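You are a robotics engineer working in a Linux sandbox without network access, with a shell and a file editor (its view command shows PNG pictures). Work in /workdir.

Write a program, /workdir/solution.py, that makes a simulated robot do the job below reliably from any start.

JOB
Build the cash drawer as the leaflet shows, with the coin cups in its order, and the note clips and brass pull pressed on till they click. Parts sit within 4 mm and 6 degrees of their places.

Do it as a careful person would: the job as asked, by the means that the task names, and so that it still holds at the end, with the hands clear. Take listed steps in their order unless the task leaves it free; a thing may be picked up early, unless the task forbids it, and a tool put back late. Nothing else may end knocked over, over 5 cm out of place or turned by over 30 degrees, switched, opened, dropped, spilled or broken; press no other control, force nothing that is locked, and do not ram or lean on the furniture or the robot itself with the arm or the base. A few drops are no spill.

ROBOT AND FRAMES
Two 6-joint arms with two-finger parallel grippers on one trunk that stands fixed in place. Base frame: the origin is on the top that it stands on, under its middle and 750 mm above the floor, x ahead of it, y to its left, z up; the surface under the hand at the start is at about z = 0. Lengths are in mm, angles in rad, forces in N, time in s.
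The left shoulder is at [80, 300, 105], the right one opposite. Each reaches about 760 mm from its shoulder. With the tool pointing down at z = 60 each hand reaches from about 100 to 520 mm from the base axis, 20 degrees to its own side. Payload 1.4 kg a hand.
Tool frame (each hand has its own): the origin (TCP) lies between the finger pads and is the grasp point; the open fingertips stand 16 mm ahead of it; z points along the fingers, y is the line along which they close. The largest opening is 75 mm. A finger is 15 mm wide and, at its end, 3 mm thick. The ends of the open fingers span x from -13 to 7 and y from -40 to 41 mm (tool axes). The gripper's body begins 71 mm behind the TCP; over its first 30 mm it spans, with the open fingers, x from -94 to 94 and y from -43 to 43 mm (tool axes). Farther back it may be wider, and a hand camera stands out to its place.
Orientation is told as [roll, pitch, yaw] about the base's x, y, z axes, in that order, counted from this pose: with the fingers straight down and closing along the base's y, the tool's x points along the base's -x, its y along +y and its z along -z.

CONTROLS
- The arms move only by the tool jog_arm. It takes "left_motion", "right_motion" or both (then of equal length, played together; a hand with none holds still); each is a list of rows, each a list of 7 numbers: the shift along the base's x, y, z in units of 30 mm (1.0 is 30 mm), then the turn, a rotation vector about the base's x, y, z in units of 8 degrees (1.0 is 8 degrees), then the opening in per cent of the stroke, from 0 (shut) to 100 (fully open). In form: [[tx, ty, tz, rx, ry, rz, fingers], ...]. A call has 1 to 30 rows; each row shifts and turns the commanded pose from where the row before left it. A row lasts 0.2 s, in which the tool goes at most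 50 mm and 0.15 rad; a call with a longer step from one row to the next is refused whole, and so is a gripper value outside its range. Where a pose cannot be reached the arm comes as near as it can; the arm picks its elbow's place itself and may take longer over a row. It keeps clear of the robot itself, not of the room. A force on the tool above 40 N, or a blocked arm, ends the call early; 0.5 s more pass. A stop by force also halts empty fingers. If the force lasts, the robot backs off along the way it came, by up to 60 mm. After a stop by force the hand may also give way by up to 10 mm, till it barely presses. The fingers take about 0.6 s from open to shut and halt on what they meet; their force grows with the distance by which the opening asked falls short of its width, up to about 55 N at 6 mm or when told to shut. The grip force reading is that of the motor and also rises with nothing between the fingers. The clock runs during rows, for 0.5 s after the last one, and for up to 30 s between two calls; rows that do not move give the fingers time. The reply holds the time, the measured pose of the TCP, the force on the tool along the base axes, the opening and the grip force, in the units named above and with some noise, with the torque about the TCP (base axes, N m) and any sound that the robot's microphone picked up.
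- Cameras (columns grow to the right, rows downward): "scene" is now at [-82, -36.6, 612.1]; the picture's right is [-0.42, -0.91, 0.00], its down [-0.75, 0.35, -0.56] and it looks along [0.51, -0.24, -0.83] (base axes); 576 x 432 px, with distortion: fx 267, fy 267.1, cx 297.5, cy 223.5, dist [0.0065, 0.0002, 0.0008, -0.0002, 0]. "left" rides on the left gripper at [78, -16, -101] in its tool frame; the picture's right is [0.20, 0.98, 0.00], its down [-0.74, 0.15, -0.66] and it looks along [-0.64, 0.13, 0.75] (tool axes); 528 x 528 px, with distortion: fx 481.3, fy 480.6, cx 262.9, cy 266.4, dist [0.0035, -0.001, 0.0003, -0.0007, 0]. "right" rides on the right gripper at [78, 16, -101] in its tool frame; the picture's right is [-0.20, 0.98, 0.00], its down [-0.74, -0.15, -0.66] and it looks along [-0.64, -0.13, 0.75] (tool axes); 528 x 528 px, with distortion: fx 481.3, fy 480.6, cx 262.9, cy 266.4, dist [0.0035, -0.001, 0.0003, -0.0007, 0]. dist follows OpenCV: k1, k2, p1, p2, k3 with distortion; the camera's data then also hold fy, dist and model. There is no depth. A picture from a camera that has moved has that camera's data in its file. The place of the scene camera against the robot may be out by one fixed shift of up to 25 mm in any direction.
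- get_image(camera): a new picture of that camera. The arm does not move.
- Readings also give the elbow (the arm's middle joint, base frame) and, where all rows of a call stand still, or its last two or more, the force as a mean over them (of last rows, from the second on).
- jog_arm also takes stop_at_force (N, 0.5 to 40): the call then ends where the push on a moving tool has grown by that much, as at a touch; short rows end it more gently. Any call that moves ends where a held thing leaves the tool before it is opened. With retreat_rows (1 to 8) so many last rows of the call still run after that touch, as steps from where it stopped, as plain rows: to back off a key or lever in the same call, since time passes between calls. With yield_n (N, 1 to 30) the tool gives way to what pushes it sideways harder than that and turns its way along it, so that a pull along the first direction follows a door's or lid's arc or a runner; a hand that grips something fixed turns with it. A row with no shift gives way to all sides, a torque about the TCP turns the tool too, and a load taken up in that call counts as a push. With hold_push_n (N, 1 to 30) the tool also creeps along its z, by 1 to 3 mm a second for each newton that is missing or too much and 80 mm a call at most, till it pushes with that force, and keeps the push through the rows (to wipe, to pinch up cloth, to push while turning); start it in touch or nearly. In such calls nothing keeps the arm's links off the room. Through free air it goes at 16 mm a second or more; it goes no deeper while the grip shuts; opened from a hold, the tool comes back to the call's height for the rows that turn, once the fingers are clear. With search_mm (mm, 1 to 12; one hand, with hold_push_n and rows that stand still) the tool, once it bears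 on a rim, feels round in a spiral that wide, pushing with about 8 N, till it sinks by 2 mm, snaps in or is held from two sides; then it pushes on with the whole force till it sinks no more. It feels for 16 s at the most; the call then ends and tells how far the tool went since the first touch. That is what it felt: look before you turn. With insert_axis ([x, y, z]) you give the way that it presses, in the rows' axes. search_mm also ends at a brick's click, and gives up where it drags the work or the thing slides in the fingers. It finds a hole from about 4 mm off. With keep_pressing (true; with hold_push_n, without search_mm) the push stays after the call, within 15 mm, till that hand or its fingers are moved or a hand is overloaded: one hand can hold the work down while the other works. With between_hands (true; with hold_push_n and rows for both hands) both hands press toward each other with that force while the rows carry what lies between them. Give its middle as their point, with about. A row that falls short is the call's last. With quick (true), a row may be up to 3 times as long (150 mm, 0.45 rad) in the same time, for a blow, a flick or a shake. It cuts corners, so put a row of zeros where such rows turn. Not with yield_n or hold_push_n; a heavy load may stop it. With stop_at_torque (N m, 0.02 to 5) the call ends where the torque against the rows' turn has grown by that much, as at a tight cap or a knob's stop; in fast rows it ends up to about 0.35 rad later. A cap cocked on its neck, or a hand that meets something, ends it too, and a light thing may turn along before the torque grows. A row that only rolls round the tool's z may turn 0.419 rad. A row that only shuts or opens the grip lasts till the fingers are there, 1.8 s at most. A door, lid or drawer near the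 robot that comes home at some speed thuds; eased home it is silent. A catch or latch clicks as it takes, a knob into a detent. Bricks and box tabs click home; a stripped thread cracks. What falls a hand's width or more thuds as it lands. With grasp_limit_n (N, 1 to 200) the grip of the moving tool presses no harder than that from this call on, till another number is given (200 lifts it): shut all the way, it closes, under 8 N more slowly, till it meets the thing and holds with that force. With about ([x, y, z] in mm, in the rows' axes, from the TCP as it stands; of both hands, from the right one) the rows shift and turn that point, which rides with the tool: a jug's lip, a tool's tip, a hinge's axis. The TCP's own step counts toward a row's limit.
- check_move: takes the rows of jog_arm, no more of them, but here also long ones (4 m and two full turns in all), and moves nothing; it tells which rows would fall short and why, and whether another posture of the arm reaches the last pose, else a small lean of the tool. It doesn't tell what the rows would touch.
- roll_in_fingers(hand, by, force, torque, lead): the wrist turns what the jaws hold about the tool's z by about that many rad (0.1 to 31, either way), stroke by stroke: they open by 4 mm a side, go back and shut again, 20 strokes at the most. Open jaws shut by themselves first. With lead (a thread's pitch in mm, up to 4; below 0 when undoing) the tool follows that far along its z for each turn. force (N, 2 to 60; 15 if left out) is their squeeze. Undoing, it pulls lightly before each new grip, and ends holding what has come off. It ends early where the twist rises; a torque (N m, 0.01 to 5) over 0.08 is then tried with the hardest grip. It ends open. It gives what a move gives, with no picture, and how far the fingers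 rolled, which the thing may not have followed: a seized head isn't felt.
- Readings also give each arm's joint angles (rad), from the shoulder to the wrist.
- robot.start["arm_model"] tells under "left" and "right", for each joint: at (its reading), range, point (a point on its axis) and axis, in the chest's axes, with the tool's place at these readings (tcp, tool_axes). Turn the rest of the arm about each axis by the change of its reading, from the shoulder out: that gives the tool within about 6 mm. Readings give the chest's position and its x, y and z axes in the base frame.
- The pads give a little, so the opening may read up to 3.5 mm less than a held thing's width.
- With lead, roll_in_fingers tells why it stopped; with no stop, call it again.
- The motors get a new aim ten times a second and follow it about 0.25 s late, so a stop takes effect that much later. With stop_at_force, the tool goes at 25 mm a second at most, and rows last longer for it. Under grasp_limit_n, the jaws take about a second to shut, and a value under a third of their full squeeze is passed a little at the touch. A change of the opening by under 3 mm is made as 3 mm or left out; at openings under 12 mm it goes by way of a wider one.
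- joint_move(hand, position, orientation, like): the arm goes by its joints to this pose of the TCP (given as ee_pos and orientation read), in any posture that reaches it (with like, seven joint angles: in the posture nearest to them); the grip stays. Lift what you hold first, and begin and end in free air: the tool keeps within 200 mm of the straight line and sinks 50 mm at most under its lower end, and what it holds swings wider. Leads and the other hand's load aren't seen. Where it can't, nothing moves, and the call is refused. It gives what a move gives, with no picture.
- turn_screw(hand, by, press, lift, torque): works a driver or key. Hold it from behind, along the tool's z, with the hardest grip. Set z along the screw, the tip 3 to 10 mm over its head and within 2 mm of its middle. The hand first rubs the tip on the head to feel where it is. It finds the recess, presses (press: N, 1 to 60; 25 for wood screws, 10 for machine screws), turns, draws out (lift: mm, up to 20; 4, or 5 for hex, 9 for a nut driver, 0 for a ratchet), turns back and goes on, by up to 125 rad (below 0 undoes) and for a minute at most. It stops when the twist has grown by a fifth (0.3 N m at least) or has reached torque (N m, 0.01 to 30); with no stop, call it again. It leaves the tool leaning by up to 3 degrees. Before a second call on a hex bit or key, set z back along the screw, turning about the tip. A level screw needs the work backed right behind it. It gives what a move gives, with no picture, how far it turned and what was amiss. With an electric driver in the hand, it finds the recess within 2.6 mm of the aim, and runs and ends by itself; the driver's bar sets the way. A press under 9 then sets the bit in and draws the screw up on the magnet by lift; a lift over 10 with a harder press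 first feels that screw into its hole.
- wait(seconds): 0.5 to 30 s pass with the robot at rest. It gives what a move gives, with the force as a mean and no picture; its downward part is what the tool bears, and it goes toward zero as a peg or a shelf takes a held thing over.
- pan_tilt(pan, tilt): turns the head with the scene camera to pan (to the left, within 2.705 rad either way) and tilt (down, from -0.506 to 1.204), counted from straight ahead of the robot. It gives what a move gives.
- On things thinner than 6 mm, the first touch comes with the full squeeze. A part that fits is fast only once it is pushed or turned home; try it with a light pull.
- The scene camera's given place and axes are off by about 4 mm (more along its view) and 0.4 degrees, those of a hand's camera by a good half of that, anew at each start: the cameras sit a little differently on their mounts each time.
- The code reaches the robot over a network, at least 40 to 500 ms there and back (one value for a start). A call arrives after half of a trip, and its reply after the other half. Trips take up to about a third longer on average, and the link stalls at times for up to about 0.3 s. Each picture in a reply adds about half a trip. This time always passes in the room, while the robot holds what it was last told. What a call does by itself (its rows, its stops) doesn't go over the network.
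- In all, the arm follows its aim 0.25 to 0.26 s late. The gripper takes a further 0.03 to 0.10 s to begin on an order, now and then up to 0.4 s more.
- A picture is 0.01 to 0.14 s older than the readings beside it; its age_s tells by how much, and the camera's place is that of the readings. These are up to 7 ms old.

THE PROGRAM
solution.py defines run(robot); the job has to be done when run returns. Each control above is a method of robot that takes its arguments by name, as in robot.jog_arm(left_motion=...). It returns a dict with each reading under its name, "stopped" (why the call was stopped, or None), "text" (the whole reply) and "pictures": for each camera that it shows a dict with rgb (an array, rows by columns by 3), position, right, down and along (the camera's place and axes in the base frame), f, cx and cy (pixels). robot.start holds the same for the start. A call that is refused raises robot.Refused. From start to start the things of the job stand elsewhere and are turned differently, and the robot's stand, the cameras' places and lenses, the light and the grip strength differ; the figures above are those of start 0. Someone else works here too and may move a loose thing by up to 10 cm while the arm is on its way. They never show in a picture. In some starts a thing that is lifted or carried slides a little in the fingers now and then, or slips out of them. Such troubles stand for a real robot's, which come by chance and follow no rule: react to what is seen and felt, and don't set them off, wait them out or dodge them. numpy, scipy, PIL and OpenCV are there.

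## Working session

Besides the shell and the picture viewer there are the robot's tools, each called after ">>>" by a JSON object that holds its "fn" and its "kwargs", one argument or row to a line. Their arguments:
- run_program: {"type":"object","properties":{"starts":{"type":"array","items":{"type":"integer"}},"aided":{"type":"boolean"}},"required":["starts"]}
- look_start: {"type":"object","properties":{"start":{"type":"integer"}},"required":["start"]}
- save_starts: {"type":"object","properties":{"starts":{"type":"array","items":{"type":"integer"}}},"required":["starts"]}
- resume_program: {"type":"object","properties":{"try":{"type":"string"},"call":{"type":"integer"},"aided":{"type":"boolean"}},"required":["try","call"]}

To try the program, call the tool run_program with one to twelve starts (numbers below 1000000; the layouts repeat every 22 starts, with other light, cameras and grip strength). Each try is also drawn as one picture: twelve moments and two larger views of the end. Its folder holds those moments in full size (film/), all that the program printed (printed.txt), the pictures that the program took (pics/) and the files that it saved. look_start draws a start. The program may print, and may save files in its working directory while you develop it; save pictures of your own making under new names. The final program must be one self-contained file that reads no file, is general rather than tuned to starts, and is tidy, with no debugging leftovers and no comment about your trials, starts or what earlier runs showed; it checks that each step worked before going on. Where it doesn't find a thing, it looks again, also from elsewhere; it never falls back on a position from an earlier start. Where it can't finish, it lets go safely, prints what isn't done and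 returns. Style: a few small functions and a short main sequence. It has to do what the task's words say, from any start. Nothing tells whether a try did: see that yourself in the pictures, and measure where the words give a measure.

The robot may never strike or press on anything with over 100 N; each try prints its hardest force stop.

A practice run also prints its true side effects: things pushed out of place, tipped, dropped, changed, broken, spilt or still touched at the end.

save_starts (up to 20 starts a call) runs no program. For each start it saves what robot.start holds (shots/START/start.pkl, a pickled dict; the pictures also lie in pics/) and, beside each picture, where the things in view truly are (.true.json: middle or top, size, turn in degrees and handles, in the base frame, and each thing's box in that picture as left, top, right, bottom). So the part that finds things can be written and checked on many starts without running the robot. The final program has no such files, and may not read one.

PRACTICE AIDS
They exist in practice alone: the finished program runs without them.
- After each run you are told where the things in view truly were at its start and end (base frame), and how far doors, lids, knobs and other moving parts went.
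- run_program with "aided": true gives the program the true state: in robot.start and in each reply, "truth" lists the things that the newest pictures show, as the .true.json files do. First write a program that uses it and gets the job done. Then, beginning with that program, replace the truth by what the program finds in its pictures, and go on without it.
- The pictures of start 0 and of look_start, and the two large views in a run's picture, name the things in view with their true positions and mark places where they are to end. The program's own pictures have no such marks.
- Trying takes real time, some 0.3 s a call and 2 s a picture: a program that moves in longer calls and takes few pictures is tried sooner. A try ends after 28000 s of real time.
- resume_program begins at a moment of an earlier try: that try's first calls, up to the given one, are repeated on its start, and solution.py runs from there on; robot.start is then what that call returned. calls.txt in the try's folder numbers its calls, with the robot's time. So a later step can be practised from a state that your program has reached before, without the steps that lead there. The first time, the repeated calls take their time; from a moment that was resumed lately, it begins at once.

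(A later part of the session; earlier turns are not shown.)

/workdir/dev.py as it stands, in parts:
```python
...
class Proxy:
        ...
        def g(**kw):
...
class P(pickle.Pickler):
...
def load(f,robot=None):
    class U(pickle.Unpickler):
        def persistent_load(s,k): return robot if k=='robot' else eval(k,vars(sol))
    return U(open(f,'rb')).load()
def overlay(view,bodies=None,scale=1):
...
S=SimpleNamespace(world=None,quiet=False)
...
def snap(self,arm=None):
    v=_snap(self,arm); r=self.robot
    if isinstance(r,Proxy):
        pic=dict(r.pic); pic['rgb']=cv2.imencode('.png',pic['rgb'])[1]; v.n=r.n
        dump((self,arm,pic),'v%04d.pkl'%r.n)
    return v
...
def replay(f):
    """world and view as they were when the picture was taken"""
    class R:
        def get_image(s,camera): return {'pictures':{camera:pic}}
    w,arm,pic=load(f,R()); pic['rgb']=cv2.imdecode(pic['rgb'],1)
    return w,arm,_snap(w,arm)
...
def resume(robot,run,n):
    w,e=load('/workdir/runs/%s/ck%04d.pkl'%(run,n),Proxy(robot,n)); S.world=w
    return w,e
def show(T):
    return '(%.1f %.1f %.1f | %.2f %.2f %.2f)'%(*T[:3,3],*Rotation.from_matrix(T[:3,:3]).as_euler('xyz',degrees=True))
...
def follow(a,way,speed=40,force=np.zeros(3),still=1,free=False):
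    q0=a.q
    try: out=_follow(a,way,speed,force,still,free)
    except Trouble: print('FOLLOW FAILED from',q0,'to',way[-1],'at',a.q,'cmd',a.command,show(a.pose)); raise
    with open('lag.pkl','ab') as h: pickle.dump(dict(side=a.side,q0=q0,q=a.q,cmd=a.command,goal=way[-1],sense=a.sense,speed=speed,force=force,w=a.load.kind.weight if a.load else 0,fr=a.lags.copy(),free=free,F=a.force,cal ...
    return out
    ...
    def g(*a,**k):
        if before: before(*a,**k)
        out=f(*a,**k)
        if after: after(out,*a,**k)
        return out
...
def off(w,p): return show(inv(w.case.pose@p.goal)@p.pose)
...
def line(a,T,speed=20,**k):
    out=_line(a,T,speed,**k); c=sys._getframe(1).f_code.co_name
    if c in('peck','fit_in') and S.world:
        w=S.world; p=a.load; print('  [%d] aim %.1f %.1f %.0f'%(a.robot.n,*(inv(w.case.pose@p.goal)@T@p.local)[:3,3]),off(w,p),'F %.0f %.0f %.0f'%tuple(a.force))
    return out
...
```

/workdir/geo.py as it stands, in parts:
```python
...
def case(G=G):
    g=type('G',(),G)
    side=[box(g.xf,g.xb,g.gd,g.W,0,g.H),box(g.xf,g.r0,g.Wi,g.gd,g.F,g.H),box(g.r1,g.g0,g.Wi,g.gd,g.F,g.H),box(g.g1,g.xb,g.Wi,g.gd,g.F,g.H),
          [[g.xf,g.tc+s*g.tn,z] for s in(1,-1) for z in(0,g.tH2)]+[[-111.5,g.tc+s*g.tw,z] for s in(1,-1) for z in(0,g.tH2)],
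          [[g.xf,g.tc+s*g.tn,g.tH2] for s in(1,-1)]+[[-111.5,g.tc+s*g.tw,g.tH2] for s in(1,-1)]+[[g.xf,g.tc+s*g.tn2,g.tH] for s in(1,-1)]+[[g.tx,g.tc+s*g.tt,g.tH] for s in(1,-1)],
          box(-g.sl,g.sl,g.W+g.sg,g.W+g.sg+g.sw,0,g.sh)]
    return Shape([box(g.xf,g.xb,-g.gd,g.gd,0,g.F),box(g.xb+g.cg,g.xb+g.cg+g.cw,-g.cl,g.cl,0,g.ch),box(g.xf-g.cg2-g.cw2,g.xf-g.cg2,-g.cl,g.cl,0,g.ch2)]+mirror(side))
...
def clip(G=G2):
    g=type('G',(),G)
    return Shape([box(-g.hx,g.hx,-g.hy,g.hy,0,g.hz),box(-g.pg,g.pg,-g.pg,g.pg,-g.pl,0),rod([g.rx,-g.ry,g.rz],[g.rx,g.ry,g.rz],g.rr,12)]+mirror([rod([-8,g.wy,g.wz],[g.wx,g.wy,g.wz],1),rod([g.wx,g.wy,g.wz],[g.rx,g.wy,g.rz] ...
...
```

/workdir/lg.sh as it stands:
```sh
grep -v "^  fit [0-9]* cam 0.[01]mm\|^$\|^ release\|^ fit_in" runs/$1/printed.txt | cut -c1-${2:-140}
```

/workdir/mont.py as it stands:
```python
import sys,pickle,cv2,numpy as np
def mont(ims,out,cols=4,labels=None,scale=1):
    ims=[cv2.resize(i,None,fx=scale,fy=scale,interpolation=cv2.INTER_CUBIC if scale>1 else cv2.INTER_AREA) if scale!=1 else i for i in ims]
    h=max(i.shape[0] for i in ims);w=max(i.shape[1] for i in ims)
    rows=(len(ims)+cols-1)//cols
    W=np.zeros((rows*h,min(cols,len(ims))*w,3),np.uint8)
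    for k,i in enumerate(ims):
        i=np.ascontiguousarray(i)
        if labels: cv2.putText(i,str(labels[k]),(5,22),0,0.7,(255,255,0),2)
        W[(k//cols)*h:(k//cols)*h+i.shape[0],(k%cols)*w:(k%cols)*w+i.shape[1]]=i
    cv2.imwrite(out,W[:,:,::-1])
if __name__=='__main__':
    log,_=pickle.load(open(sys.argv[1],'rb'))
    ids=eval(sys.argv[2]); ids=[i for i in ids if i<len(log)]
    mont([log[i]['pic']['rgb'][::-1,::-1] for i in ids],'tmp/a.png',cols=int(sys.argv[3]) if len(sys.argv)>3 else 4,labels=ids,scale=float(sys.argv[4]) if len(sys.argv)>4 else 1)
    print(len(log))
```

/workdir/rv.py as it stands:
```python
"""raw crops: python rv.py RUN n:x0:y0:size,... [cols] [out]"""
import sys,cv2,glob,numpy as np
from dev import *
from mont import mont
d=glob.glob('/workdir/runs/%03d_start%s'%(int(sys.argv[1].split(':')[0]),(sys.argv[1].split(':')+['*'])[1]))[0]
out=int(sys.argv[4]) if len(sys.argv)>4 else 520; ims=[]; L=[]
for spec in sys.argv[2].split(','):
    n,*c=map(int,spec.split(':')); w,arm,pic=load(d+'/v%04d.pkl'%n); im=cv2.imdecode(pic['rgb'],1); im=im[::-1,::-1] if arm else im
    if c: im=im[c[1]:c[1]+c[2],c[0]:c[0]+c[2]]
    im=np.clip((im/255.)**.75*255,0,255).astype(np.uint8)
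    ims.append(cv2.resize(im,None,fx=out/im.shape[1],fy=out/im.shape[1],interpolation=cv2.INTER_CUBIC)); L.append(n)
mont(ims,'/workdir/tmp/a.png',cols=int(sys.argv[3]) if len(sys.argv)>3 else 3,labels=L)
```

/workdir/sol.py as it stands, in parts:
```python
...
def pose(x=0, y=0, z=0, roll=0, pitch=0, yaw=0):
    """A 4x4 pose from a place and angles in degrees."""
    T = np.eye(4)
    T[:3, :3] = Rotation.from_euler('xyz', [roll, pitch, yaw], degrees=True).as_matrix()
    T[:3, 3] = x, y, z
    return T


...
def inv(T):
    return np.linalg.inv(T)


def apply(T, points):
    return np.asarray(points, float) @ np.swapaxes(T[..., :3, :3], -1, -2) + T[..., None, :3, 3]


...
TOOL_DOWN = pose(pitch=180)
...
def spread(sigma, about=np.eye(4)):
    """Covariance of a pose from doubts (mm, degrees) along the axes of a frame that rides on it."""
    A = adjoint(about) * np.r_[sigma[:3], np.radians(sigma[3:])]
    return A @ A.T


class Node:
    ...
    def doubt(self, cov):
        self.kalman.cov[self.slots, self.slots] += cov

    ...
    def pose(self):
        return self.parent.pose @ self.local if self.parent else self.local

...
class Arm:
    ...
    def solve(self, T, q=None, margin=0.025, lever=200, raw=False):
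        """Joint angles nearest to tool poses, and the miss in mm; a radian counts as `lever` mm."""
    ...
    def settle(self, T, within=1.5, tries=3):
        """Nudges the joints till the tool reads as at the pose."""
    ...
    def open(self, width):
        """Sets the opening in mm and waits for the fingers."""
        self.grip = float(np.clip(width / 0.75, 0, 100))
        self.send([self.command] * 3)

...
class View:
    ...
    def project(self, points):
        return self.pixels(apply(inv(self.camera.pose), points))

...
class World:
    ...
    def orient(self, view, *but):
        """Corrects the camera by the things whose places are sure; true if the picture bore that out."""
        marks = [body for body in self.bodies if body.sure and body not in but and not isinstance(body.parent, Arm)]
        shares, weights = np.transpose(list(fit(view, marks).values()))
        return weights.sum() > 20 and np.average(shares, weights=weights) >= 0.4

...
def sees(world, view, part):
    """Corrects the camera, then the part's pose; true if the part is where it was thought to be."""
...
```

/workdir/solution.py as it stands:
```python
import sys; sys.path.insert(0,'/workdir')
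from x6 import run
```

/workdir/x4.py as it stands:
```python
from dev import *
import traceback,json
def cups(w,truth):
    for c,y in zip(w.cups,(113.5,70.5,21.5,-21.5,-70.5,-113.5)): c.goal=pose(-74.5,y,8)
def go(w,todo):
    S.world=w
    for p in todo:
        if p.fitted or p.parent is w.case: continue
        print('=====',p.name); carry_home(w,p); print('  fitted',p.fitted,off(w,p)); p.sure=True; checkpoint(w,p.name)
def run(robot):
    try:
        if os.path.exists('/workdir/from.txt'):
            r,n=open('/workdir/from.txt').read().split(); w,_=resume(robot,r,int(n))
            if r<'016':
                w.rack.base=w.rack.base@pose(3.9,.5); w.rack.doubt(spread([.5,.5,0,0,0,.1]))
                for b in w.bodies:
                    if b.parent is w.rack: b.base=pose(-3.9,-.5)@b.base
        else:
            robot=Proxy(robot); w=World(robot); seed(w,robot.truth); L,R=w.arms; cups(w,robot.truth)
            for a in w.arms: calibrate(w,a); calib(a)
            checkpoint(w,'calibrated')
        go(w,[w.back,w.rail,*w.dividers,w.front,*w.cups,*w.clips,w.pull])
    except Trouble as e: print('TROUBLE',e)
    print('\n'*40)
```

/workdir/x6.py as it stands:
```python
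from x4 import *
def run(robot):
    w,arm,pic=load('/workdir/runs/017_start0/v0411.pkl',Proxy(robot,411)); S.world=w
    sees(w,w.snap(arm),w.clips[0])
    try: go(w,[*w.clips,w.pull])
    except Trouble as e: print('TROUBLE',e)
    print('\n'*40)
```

```bash
cd /workdir; sh lg.sh 019_start0 | grep -v "^  fit [0-9]" | head -150
```

```text
===== note clip
route note clip [('right', '(0.0 0.0 19.0 | 180.00 24.00 180.00)', None)]
 hold [419] width 25.0 (-0.6 0.2 1.3 | -0.05 -0.04 0.15)
  [422] aim -0.0 0.0 30 (-0.4 0.0 29.9 | -0.09 -0.04 -0.13) F 3 2 2
   in hand (9.3 -0.1 15.5 | 179.77 -25.29 -179.99) off (-2.1 -0.6 29.3 | -0.60 1.35 0.09)
  [424] aim 0.0 -0.0 18 (-0.8 -0.3 17.0 | 0.16 0.37 -0.08) F 6 2 2
   in hand (9.3 -0.1 15.5 | 179.71 -25.20 -179.99) off (-1.0 -0.4 16.6 | 0.01 0.35 0.02)
  [429] aim -0.6 0.1 3 (-0.4 1.0 8.4 | -0.01 -0.59 0.10) F 2 1 8
  [430] aim 0.1 -0.5 -2 (-0.0 -1.2 8.2 | 0.01 -0.78 0.36) F 0 1 10
  [431] aim 0.0 -0.0 16 (-0.6 -0.5 13.4 | -0.20 -0.44 0.36) F -6 -2 -2
   in hand (9.3 -0.1 15.5 | 179.71 -25.43 179.98) off (-0.5 -1.2 14.1 | -0.22 -0.30 0.29)
  [434] aim 0.0 0.2 -3 (-0.0 -0.6 8.8 | 0.07 -0.58 -0.26) F 0 -1 11
  [435] aim -1.1 -0.0 16 (-0.5 0.5 11.1 | -0.20 -0.01 0.26) F -0 0 -4
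  [438] aim -1.0 -0.0 -4 (1.9 0.7 1.0 | 0.04 -0.88 -0.04) F 2 -0 6
  [439] aim -2.0 -0.5 -10 (2.0 -0.2 0.6 | 0.30 -1.05 -0.20) F 2 1 11
   press [440] [ 0  0 -8] (0.6 0.3 0.2 | 0.24 -0.88 -0.17) F [ 4.3  1.4 10.1]
   press [441] [  0   0 -13] (-0.6 1.4 -1.3 | 0.30 -0.71 0.08) F [ 2.7  0.1 12.2]
   press [442] [  0   0 -18] (-2.5 1.7 -2.8 | 0.40 -0.71 0.13) F [ 2.5 -0.3 16.5]
   press [443] [  0   0 -23] (-5.0 2.0 -5.8 | 0.51 -0.48 0.29) F [ 3.6 -0.4 21. ]
   press [444] [  0   0 -28] (-5.5 2.3 -10.5 | 0.31 -0.66 0.36) F [ 2.8  1.8 23.9]
   press [445] [  0   0 -33] (-5.8 2.9 -13.0 | 0.20 -0.89 0.31) F [ 2.8  1.1 30.4]
   press [446] [  0   0 -38] (-6.3 3.6 -14.0 | 0.09 -0.78 0.37) F [ 5.1  0.4 36.4]
   press [447] None (1.8 2.1 -0.5 | 0.09 -3.83 -0.11) F [4.  0.3 5.7]
  fitted True (0.0 0.0 0.0 | 0.00 0.00 0.00)
CHECKPOINT note clip 452 t=1098
===== note clip
route note clip [('left', '(0.0 0.0 19.0 | 180.00 16.00 180.00)', '(220.0 0.0 10.2 | 0.00 26.90 0.00)'), ('right', '(0.0 0.0 19.0 | 180.00 8
 hold [459] width 25.2 (-1.0 0.5 0.1 | 0.17 -0.15 0.06)
   in hand (4.1 0.1 21.0 | -179.77 -16.27 179.75) off (-209.2 128.6 -31.5 | 0.84 26.71 -0.11)
 hold [474] width 25.2 (1.2 0.8 0.6 | 0.06 -0.01 0.20)
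  [477] aim 0.0 -0.0 30 (-1.8 0.3 26.6 | -0.24 0.45 0.10) F 6 4 2
   in hand (1.4 -0.3 20.2 | 179.74 -8.53 -179.78) off (-2.0 -0.7 23.1 | -0.77 1.16 0.21)
  [479] aim 0.0 -0.0 18 (-1.0 0.3 15.5 | -0.23 0.30 0.00) F 7 3 2
   in hand (1.1 -0.4 20.9 | 179.55 -9.09 -179.65) off (-0.7 -0.2 14.9 | -0.51 0.86 -0.04)
  [482] aim -0.0 -0.4 3 (-0.8 -0.2 6.2 | -0.09 -0.01 0.12) F 8 4 4
  [483] aim 0.5 0.2 -5 (-1.4 1.4 4.4 | 0.20 -0.35 0.28) F 4 2 11
   press [484] [ 0  0 -8] (-2.7 1.7 4.4 | 0.15 -0.42 0.33) F [ 5.1  2.3 11.6]
   press [485] [  0   0 -13] (-3.1 1.8 3.4 | 0.27 -0.59 0.35) F [-1.  -1.1 11.5]
   press [486] [  0   0 -18] (-3.3 1.9 2.3 | 0.40 -0.94 0.43) F [ 2.4  0.2 17.6]
   press [487] [  0   0 -23] (-3.8 2.0 1.3 | 0.64 -1.34 0.41) F [-1.7 -2.2 20.4]
   press [488] [  0   0 -28] (-5.3 1.5 -1.1 | 0.65 -1.34 0.40) F [ 0.6 -0.1 27.5]
   press [489] [  0   0 -33] (-6.2 1.5 -5.8 | 0.66 -1.35 0.51) F [ 1.3 -0.7 30.2]
   press [490] [  0   0 -38] (-6.3 1.8 -7.1 | 0.84 -1.69 0.43) F [ 1.  -0.7 36.7]
   press [491] None (-3.0 2.1 5.6 | 1.55 -3.52 0.31) F [2.2 0.  6.1]
  fitted True (0.0 0.0 0.0 | 0.00 0.00 -0.00)
CHECKPOINT note clip 496 t=1212
===== note clip
route note clip [('right', '(0.0 0.0 19.0 | 180.00 40.00 180.00)', None)]
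 hold [504] width 25.2 (-0.7 -0.3 0.6 | -0.12 0.00 0.12)
  [507] aim -0.0 -0.0 30 (-0.3 -0.9 29.5 | -0.20 -0.10 0.15) F -0 -1 2
   in hand (11.6 -0.1 13.5 | -179.95 -39.43 179.64) off (1.3 -0.9 30.9 | -0.52 -0.73 0.69)
  [509] aim -0.0 0.0 18 (-1.8 0.7 16.7 | -0.15 0.21 0.59) F -1 -1 2
   in hand (11.7 -0.1 13.4 | 179.92 -39.28 179.65) off (-1.9 -0.7 16.7 | -0.35 0.07 0.44)
  [514] aim 0.3 -0.2 3 (0.6 0.4 4.3 | 0.04 -0.00 -0.11) F 1 -1 4
  [515] aim -0.4 -0.3 -7 (1.7 -0.7 1.7 | -0.07 -0.59 0.03) F -0 1 9
  [516] aim -0.9 0.5 -9 (1.7 0.3 1.4 | -0.10 -1.10 0.11) F -4 -1 11
   press [517] [ 0  0 -8] (-0.5 0.7 1.1 | -0.08 -1.45 0.22) F [ 2.6 -1.4  6.4]
   press [518] [  0   0 -13] (-3.1 0.9 -0.6 | -0.07 -1.63 0.22) F [ 2.6 -0.7  9.7]
   press [519] [  0   0 -18] (-4.1 1.6 -2.4 | -0.05 -2.14 0.28) F [ 0.7 -1.  13.5]
   press [520] [  0   0 -23] (-6.8 2.1 -5.8 | -0.33 -1.92 0.18) F [ 6.3 -1.8 19.7]
FOLLOW FAILED from [-0.   -0.14  2.27  0.21  1.6  -0.03] to [-0.   -0.14  2.27  0.21  1.6  -0.03] at [-0.   -0.15  2.27  0.19  1.6  -0.03] c
   press [522] None (0.6 0.9 2.9 | -0.62 -4.46 0.09) F [ 0.  -0.7  2.5]
TROUBLE the right arm was stopped: stopped in row 4 (right hand): the arm was blocked; the commanded pose is now the measured one
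```

```bash
cd /workdir; ls runs/019_start0/ | tr '\n' ' '; python rv.py 19 425,452,480,496,510 3 620
```

```text
calls.txt ck0452.pkl ck0496.pkl film film.png lag.pkl o0412.jpg o0414.jpg o0423.jpg o0425.jpg o0432.jpg o0452.jpg o0455.jpg o0462.jpg o0470.jpg o0478.jpg o0480.jpg o0496.jpg o0498.jpg o0508.jpg o0510.jpg pics printed.txt solution.py v0412.pkl v0414.pkl v0423.pkl v0425.pkl v0432.pkl v0452.pkl v0455.pkl v0462.pkl v0470.pkl v0478.pkl v0480.pkl v0496.pkl v0498.pkl v0508.pkl v0510.pkl 
```

View /workdir/tmp/a.png

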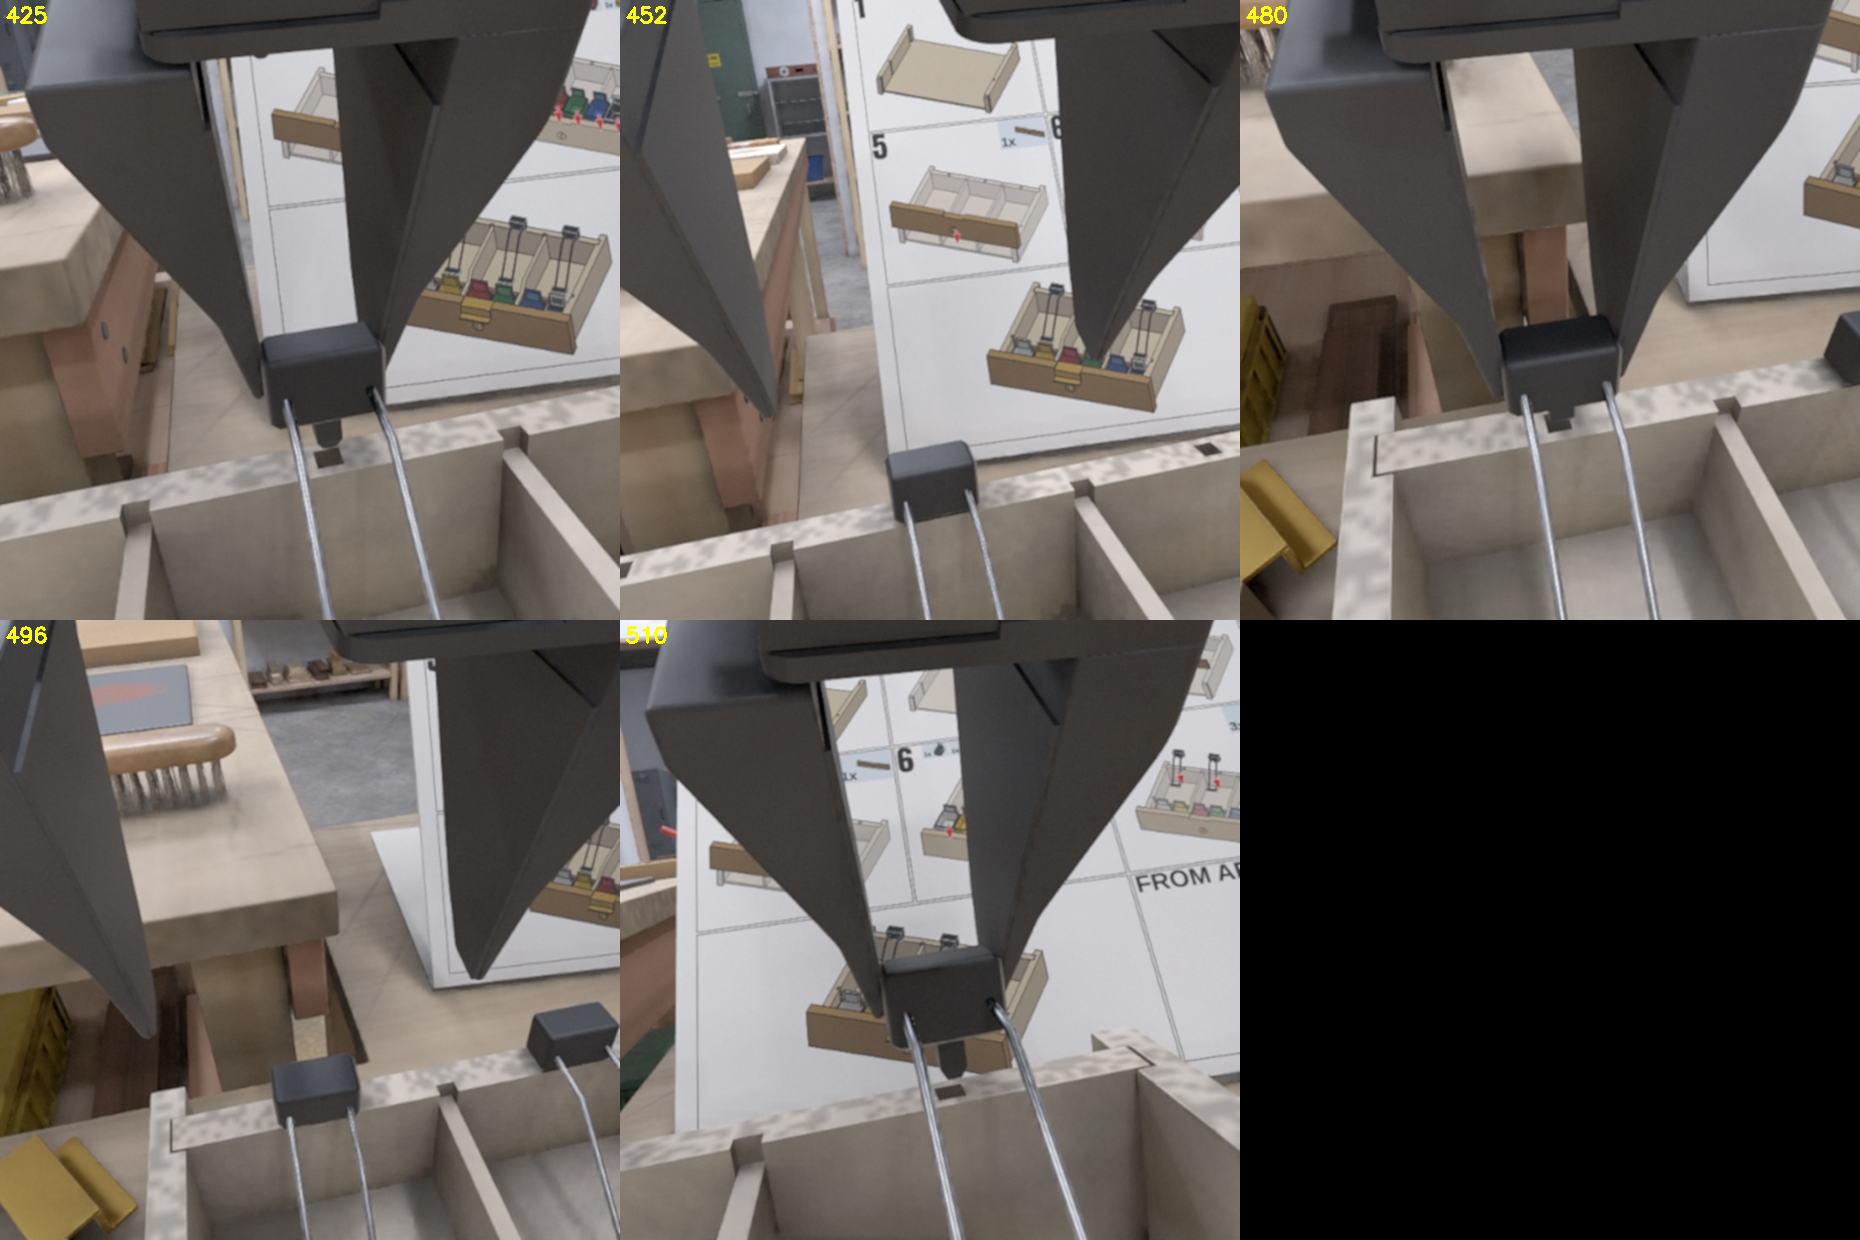

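View /workdir/runs/019_start0/film.png

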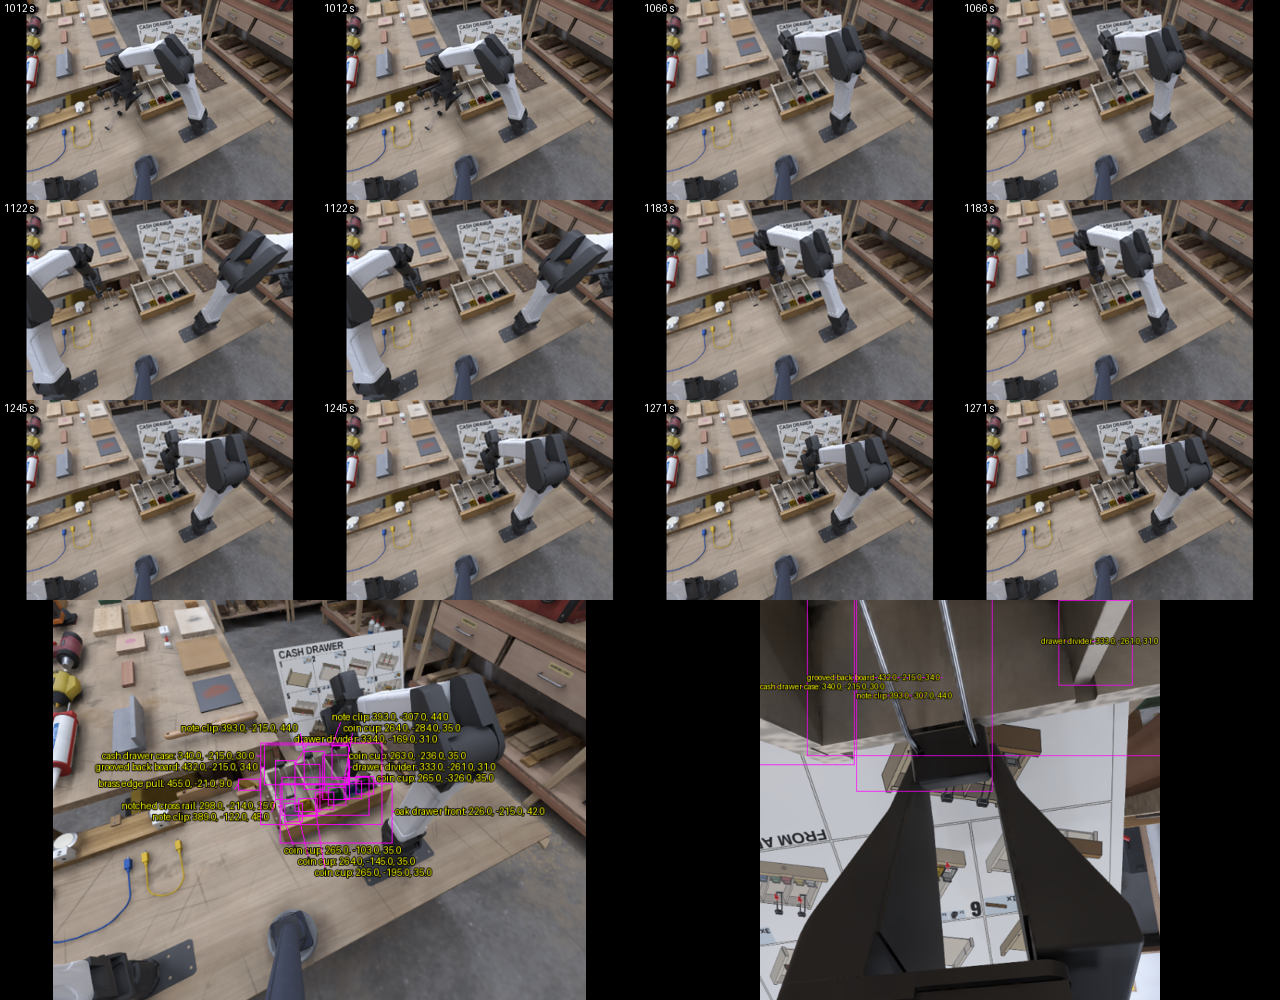

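```bash
cd /workdir; grep -v "jog_arm$\|get_image$" runs/019_start0/calls.txt | head; grep -i "click\|sound\|thud" -r runs/*/printed.txt | head -5
cat > x7.py <<'E'
from x4 import *
def run(robot):
    w,_=resume(robot,'019_start0',452); S.world=w; r=w.robot; arm=w.arms[1]; clip=w.clips[0]
    J=robot.jog_arm
    def jog(**k):
        out=J(**k); keys=[x for x in out if not x.startswith(('left_','right_','chest','head','time_s','text','pictures','truth'))and out[x]]
        if keys: print('   KEYS',{x:out[x] for x in keys})
        if 'lick' in out['text']: print(out['text'])
        r.last=out
        return out
    robot.jog_arm=jog
    def truth():
        for t in r.truth or []:
            if 'clip' in t['name'] and t['centre'][1]<-100: print('   truth',t['centre'],t.get('yaw'),t.get('size'))
    def rel(): return show(inv(w.case.pose@clip.goal)@arm.pose)
    w.snap(arm); truth()
    arm.open(0)
    tilt=16
    G=lambda z:w.case.pose@clip.goal@pose(0,0,16+z)@pose(pitch=-tilt)@pose(yaw=180)@TOOL_DOWN@pose(z=-15.5)
    print(show(G(0)),show(arm.pose))
    try:
        arm.line(G(25)); w.orient(w.snap(arm)); arm.line(G(8),4); arm.settle(G(8),1); print(rel())
        arm.line(G(-3),3); print(rel(),arm.force); w.snap(arm)
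        q=arm.q
        for f in range(5,40,4):
            arm.follow([arm.q],force=np.array([0,0,-f]),still=2); print(f,rel(),arm.force,r.last['right_moment'])
            v=w.snap(arm); truth()
    except Trouble as e: print(e)
    arm.follow([arm.q]); arm.line(G(30)); w.snap(arm); truth()
    print(r.last['text'])
E
printf "import sys; sys.path.insert(0,'/workdir')\nfrom x7 import run\n" > solution.py
python - <<'E'
from dev import *
w,_=load('runs/019_start0/ck0452.pkl'); arm=w.arms[1]; clip=w.clips[0]
print(show(arm.pose))
for tilt in (-16,0,8,16,24):
    G=w.case.pose@clip.goal@pose(0,0,16)@pose(pitch=tilt)@pose(yaw=180)@TOOL_DOWN@pose(z=-15.5)
    print(tilt,show(G),arm.solve(G,arm.q))
    G=w.case.pose@clip.goal@pose(0,0,16)@pose(pitch=tilt)@TOOL_DOWN@pose(z=-15.5)
    print(tilt,show(G),arm.solve(G,arm.q))
E
```

```text
(406.0 -216.6 128.9 | -179.63 29.33 179.38)
-16 (429.1 -215.1 90.9 | 180.00 -16.00 -0.27) (array([-0.35,  0.04,  2.07,  0.92,  1.08,  2.03]), np.float64(180.48091249893355))
-16 (429.1 -215.1 90.9 | 180.00 16.00 179.73) (array([0.26, 0.25, 1.64, 0.9 , 1.67, 0.21]), np.float64(3.0396001654207992e-05))
0 (433.4 -215.1 91.5 | 180.00 0.00 -0.27) (array([-0.28,  0.25,  1.77,  1.21,  1.19,  2.03]), np.float64(187.5385803509499))
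0 (433.4 -215.1 91.5 | 180.00 0.00 179.73) (array([0.22, 0.54, 1.25, 1.27, 1.6 , 0.19]), np.float64(1.9536943712752404e-05))
8 (435.5 -215.1 91.4 | 180.00 8.00 -0.27) (array([-0.24,  0.37,  1.61,  1.36,  1.23,  2.03]), np.float64(191.2069132788083))
8 (435.5 -215.1 91.4 | 180.00 -8.00 179.73) (array([0.21, 0.7 , 1.01, 1.48, 1.57, 0.17]), np.float64(9.564872186704392e-06))
16 (437.6 -215.1 90.9 | 180.00 16.00 -0.27) (array([-0.21,  0.5 ,  1.43,  1.51,  1.28,  2.03]), np.float64(194.83308896430756))
16 (437.6 -215.1 90.9 | 180.00 -16.00 179.73) (array([0.2 , 0.74, 1.  , 1.51, 1.54, 0.16]), np.float64(18.69531122485629))
24 (439.7 -215.2 90.2 | 180.00 24.00 -0.27) (array([-0.15,  0.61,  1.24,  1.51,  1.38,  2.03]), np.float64(204.5079370065454))
24 (439.7 -215.2 90.2 | 180.00 -24.00 179.73) (array([0.19, 0.76, 1.03, 1.51, 1.52, 0.15]), np.float64(40.81891960660055))
```

```bash
cd /workdir; sed -i 's/tilt=16/tilt=-4/; s/pose(pitch=-tilt)@pose(yaw=180)@TOOL_DOWN/pose(pitch=tilt)@TOOL_DOWN/' x7.py
```

```text
(no output)
```

>>> {"fn": "resume_program", "kwargs": {
  "try": "019_start0",
  "call": 452,
  "aided": true
}}

```text
start 0: the program ran to its end; ended at 1146 s after 30 calls; force stops 0; side effects: none; picture: runs/020_start0/film.png
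truly, at the start (base frame, mm): notched cross rail middle [346.0, -560.0, 23.0], turned -90.0 degrees; drawer divider middle [270.0, -560.0, 29.0], turned -90.0 degrees; drawer divider middle [308.0, -560.0, 29.0], turned -90.0 degrees; grooved back board middle [388.0, -560.0, 32.0], turned -90.0 degrees; oak drawer front middle [440.0, -560.0, 41.0], turned -90.0 degrees; coin cup middle [95.0, 53.0, 27.0], turned -154.0 degrees; coin cup middle [310.0, 141.0, 27.0], turned -92.0 degrees; coin cup middle [320.0, 43.0, 27.0], turned 139.0 degrees; coin cup middle [194.0, -11.0, 27.0], turned -81.0 degrees; coin cup middle [121.0, -109.0, 27.0], turned -78.0 degrees; coin cup middle [190.0, 93.0, 27.0], turned 108.0 degrees; note clip middle [426.0, 150.0, 34.0], turned -90.0 degrees; note clip middle [426.0, 100.0, 34.0], turned -90.0 degrees; note clip middle [426.0, 50.0, 34.0], turned -90.0 degrees; brass edge pull middle [455.0, -21.0, 9.0], turned 37.0 degrees; yellow plug middle [331.0, 280.0, 7.0], turned -90.0 degrees
truly, at the end (base frame, mm): notched cross rail middle [298.0, -214.0, 25.0], turned -90.0 degrees; drawer divider middle [334.0, -169.0, 31.0], turned 0.0 degrees; drawer divider middle [333.0, -261.0, 31.0], turned 0.0 degrees; grooved back board middle [432.0, -215.0, 34.0], turned -90.0 degrees; oak drawer front middle [226.0, -215.0, 42.0], turned -90.0 degrees; coin cup middle [265.0, -103.0, 35.0], turned -91.0 degrees; coin cup middle [264.0, -145.0, 35.0], turned -90.0 degrees; coin cup middle [265.0, -195.0, 35.0], turned -90.0 degrees; coin cup middle [263.0, -236.0, 35.0], turned -90.0 degrees; coin cup middle [264.0, -284.0, 35.0], turned -90.0 degrees; coin cup middle [265.0, -326.0, 35.0], turned -91.0 degrees; note clip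 middle [393.0, -215.0, 44.0], turned -90.0 degrees; note clip middle [426.0, 100.0, 34.0], turned -90.0 degrees; note clip middle [426.0, 50.0, 34.0], turned -90.0 degrees; brass edge pull middle [455.0, -21.0, 9.0], turned 37.0 degrees; cash drawer case middle [340.0, -215.0, 30.0], turned -90.0 degrees
-90.0 [26.0, 92.0, 68.0]
   KEYS {"right joints allow a turn about the tool's z of": [1.92, -2.269]}
13 (-4.0 1.3 31.1 | -179.88 3.97 -179.67) [ 1.5  0.3 12.8] [0.07, 0.24, 0.01]
   truth [393.0, -215.0, 44.0] -90.0 [26.0, 92.0, 68.0]
   KEYS {"right joints allow a turn about the tool's z of": [1.92, -2.269]}
17 (-4.3 1.5 30.3 | -179.96 4.37 -179.56) [-1.5 -0.3 14.3] [0.07, 0.16, 0.03]
   truth [393.0, -215.0, 44.0] -90.0 [26.0, 92.0, 68.0]
   KEYS {"right joints allow a turn about the tool's z of": [1.92, -2.269]}
21 (-4.4 1.6 29.7 | 179.92 4.72 -179.55) [ 2.  -0.6 21.3] [0.09, 0.35, 0.0]
   truth [393.0, -215.0, 44.0] -90.0 [26.0, 92.0, 68.0]
   KEYS {"right joints allow a turn about the tool's z of": [1.92, -2.269]}
25 (-5.1 1.3 28.0 | 179.91 4.84 -179.56) [ 2.4 -0.2 23.8] [0.06, 0.37, 0.0]
   truth [393.0, -215.0, 44.0] -90.0 [26.0, 92.0, 68.0]
   KEYS {"right joints allow a turn about the tool's z of": [1.92, -2.269]}
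29 (-5.8 1.2 26.5 | -179.97 4.84 -179.56) [ 0.6 -0.8 27.9] [0.08, 0.45, -0.02]
   truth [393.0, -215.0, 44.0] -90.0 [26.0, 92.0, 68.0]
   KEYS {"right joints allow a turn about the tool's z of": [1.92, -2.269]}
33 (-6.2 1.3 22.3 | 179.91 5.07 -179.56) [ 1.3 -0.3 30.3] [0.09, 0.38, 0.02]
   truth [393.0, -215.0, 44.0] -90.0 [26.0, 92.0, 68.0]
   KEYS {"right joints allow a turn about the tool's z of": [1.92, -2.269]}
37 (-6.2 1.3 21.6 | 179.78 5.48 -179.56) [ 1.8  0.1 35.3] [0.09, 0.43, 0.01]
   truth [393.0, -215.0, 44.0] -90.0 [26.0, 92.0, 68.0]
   KEYS {"right joints allow a turn about the tool's z of": [1.92, -2.269]}
   KEYS {"right joints allow a turn about the tool's z of": [1.92, -2.269]}
   truth [393.0, -215.0, 44.0] -90.0 [26.0, 92.0, 68.0]
time_s: 1145.2
left_ee_pos: [-7.4, 630.5, 203.2]
left_orientation: [0.11, -0.489, 1.506]
left_wrist_force: [0.2, 0.0, 0.9]
left_moment: [-0.08, -0.02, 0.04]
left_grip_width: 74.9
left_finger_force: 0.0
left_joint angles: [-1.747, -0.014, 0.0, 1.56, 1.096, 1.566, -0.211]
left_elbow: [56.9, 316.0, 368.8]
right_ee_pos: [433.5, -211.8, 126.2]
right_orientation: [-0.012, -0.162, 0.033]
right_wrist_force: [-8.3, -1.0, -3.5]
right_moment: [-0.03, -0.06, 0.01]
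right_grip_width: 0.0
right_finger_force: 39.2
right_joint angles: [0.229, 0.464, 0.0, 1.23, 1.292, 1.614, 0.194]
right_elbow: [194.9, -269.1, 341.1]
right joints allow a turn about the tool's z of: [1.92, -2.269]
chest position: [0.1, -0.0, 105.0]
chest axes: [[1.0, 0.0, 0.0], [0.0, 1.0, 0.0], [0.0, 0.0, 1.0]]
head pan, tilt: [-0.438, 0.972]
```

```bash
cd /workdir; cat runs/020_start0/printed.txt | cut -c1-200 | head -70
```

```text
   truth [394.0, -215.0, 44.0] -90.0 [26.0, 92.0, 68.0]
   KEYS {"right joints allow a turn about the tool's z of": [1.745, -2.443]}
(432.3 -215.1 91.5 | 180.00 4.00 179.73) (406.4 -216.4 129.5 | -179.80 29.44 179.21)
   KEYS {"right joints allow a turn about the tool's z of": [1.92, -2.269]}
  fit 456 cam 1.1mm 0.18deg 0.4s back bo 0.80/130, divider 0.73/17, divider 0.75/29, note cl 0.56/79 d1.1/0.0
   KEYS {"right joints allow a turn about the tool's z of": [1.92, -2.269]}
   KEYS {"right joints allow a turn about the tool's z of": [1.92, -2.269]}
   KEYS {"right joints allow a turn about the tool's z of": [1.92, -2.269]}
(-1.1 -0.4 39.1 | -179.94 4.13 -179.94)
   KEYS {"right joints allow a turn about the tool's z of": [1.92, -2.269]}
(-3.7 0.8 32.4 | -179.93 3.73 -179.78) [5.  1.3 8.5]
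   KEYS {"right joints allow a turn about the tool's z of": [1.92, -2.269]}
5 (-3.8 1.3 32.6 | -179.88 3.85 -179.61) [6.  1.3 8.2] [0.06, 0.16, 0.04]
   truth [393.0, -215.0, 44.0] -90.0 [26.0, 92.0, 68.0]
   KEYS {"right joints allow a turn about the tool's z of": [1.92, -2.269]}
9 (-4.0 1.0 31.9 | -179.94 3.85 -179.61) [4.9 1.  9.5] [0.05, 0.21, 0.0]
   truth [393.0, -215.0, 44.0] -90.0 [26.0, 92.0, 68.0]
   KEYS {"right joints allow a turn about the tool's z of": [1.92, -2.269]}
13 (-4.0 1.3 31.1 | -179.88 3.97 -179.67) [ 1.5  0.3 12.8] [0.07, 0.24, 0.01]
   truth [393.0, -215.0, 44.0] -90.0 [26.0, 92.0, 68.0]
   KEYS {"right joints allow a turn about the tool's z of": [1.92, -2.269]}
17 (-4.3 1.5 30.3 | -179.96 4.37 -179.56) [-1.5 -0.3 14.3] [0.07, 0.16, 0.03]
   truth [393.0, -215.0, 44.0] -90.0 [26.0, 92.0, 68.0]
   KEYS {"right joints allow a turn about the tool's z of": [1.92, -2.269]}
21 (-4.4 1.6 29.7 | 179.92 4.72 -179.55) [ 2.  -0.6 21.3] [0.09, 0.35, 0.0]
   truth [393.0, -215.0, 44.0] -90.0 [26.0, 92.0, 68.0]
   KEYS {"right joints allow a turn about the tool's z of": [1.92, -2.269]}
25 (-5.1 1.3 28.0 | 179.91 4.84 -179.56) [ 2.4 -0.2 23.8] [0.06, 0.37, 0.0]
   truth [393.0, -215.0, 44.0] -90.0 [26.0, 92.0, 68.0]
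   KEYS {"right joints allow a turn about the tool's z of": [1.92, -2.269]}
29 (-5.8 1.2 26.5 | -179.97 4.84 -179.56) [ 0.6 -0.8 27.9] [0.08, 0.45, -0.02]
   truth [393.0, -215.0, 44.0] -90.0 [26.0, 92.0, 68.0]
   KEYS {"right joints allow a turn about the tool's z of": [1.92, -2.269]}
33 (-6.2 1.3 22.3 | 179.91 5.07 -179.56) [ 1.3 -0.3 30.3] [0.09, 0.38, 0.02]
   truth [393.0, -215.0, 44.0] -90.0 [26.0, 92.0, 68.0]
   KEYS {"right joints allow a turn about the tool's z of": [1.92, -2.269]}
37 (-6.2 1.3 21.6 | 179.78 5.48 -179.56) [ 1.8  0.1 35.3] [0.09, 0.43, 0.01]
   truth [393.0, -215.0, 44.0] -90.0 [26.0, 92.0, 68.0]
   KEYS {"right joints allow a turn about the tool's z of": [1.92, -2.269]}
   KEYS {"right joints allow a turn about the tool's z of": [1.92, -2.269]}
   truth [393.0, -215.0, 44.0] -90.0 [26.0, 92.0, 68.0]
time_s: 1145.2
left_ee_pos: [-7.4, 630.5, 203.2]
left_orientation: [0.11, -0.489, 1.506]
left_wrist_force: [0.2, 0.0, 0.9]
left_moment: [-0.08, -0.02, 0.04]
left_grip_width: 74.9
left_finger_force: 0.0
left_joint angles: [-1.747, -0.014, 0.0, 1.56, 1.096, 1.566, -0.211]
left_elbow: [56.9, 316.0, 368.8]
right_ee_pos: [433.5, -211.8, 126.2]
right_orientation: [-0.012, -0.162, 0.033]
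right_wrist_force: [-8.3, -1.0, -3.5]
right_moment: [-0.03, -0.06, 0.01]
right_grip_width: 0.0
right_finger_force: 39.2
right_joint angles: [0.229, 0.464, 0.0, 1.23, 1.292, 1.614, 0.194]
right_elbow: [194.9, -269.1, 341.1]
right joints allow a turn about the tool's z of: [1.92, -2.269]
chest position: [0.1, -0.0, 105.0]
chest axes: [[1.0, 0.0, 0.0], [0.0, 1.0, 0.0], [0.0, 0.0, 1.0]]
head pan, tilt: [-0.438, 0.972]
```

```bash
cd /workdir; ls runs/020_start0/*.pkl | tr '\n' ' '; python - <<'E'
from dev import *
from mont import mont
S.quiet=True
ims=[];ov=[]
for f,k in ('runs/020_start0/v0482.pkl',0),('runs/019_start0/v0510.pkl',2),('runs/019_start0/v0480.pkl',1):
    try: w,arm,v=replay(f)
    except FileNotFoundError: continue
    c=w.clips[k]; c.doubt(spread([2,2,2,1,1,1])); sees(w,v,c); print(off(w,c))
    p=v.project(apply(c.pose,[[-5,0,2]]))[0]; p=(527-p).astype(int); h=80; s=4
    o=overlay(v,[c,w.back],s); raw=cv2.resize(v.rgb[::-1,::-1],None,fx=s,fy=s,interpolation=cv2.INTER_CUBIC); g=lambda a:np.clip((a/255.)**.55*255,0,255).astype(np.uint8)
    cr=lambda o:o[max(0,p[1]-h)*s:(p[1]+h)*s,(p[0]-h)*s:(p[0]+h)*s]
    ims.append(g(cr(raw))); ov.append(g(cr(o)))
mont(ims+ov,'tmp/a.png',cols=len(ims))
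E
```

```text
runs/020_start0/lag.pkl runs/020_start0/v0453.pkl runs/020_start0/v0456.pkl runs/020_start0/v0461.pkl runs/020_start0/v0463.pkl runs/020_start0/v0465.pkl runs/020_start0/v0467.pkl runs/020_start0/v0469.pkl runs/020_start0/v0471.pkl runs/020_start0/v0473.pkl runs/020_start0/v0475.pkl runs/020_start0/v0477.pkl runs/020_start0/v0479.pkl runs/020_start0/v0482.pkl (1.2 -0.3 -0.0 | -0.33 0.30 0.72)
(-2.0 -0.6 16.7 | -0.60 -0.05 0.42)
(-0.5 -0.4 14.5 | -0.48 1.10 -0.18)
```

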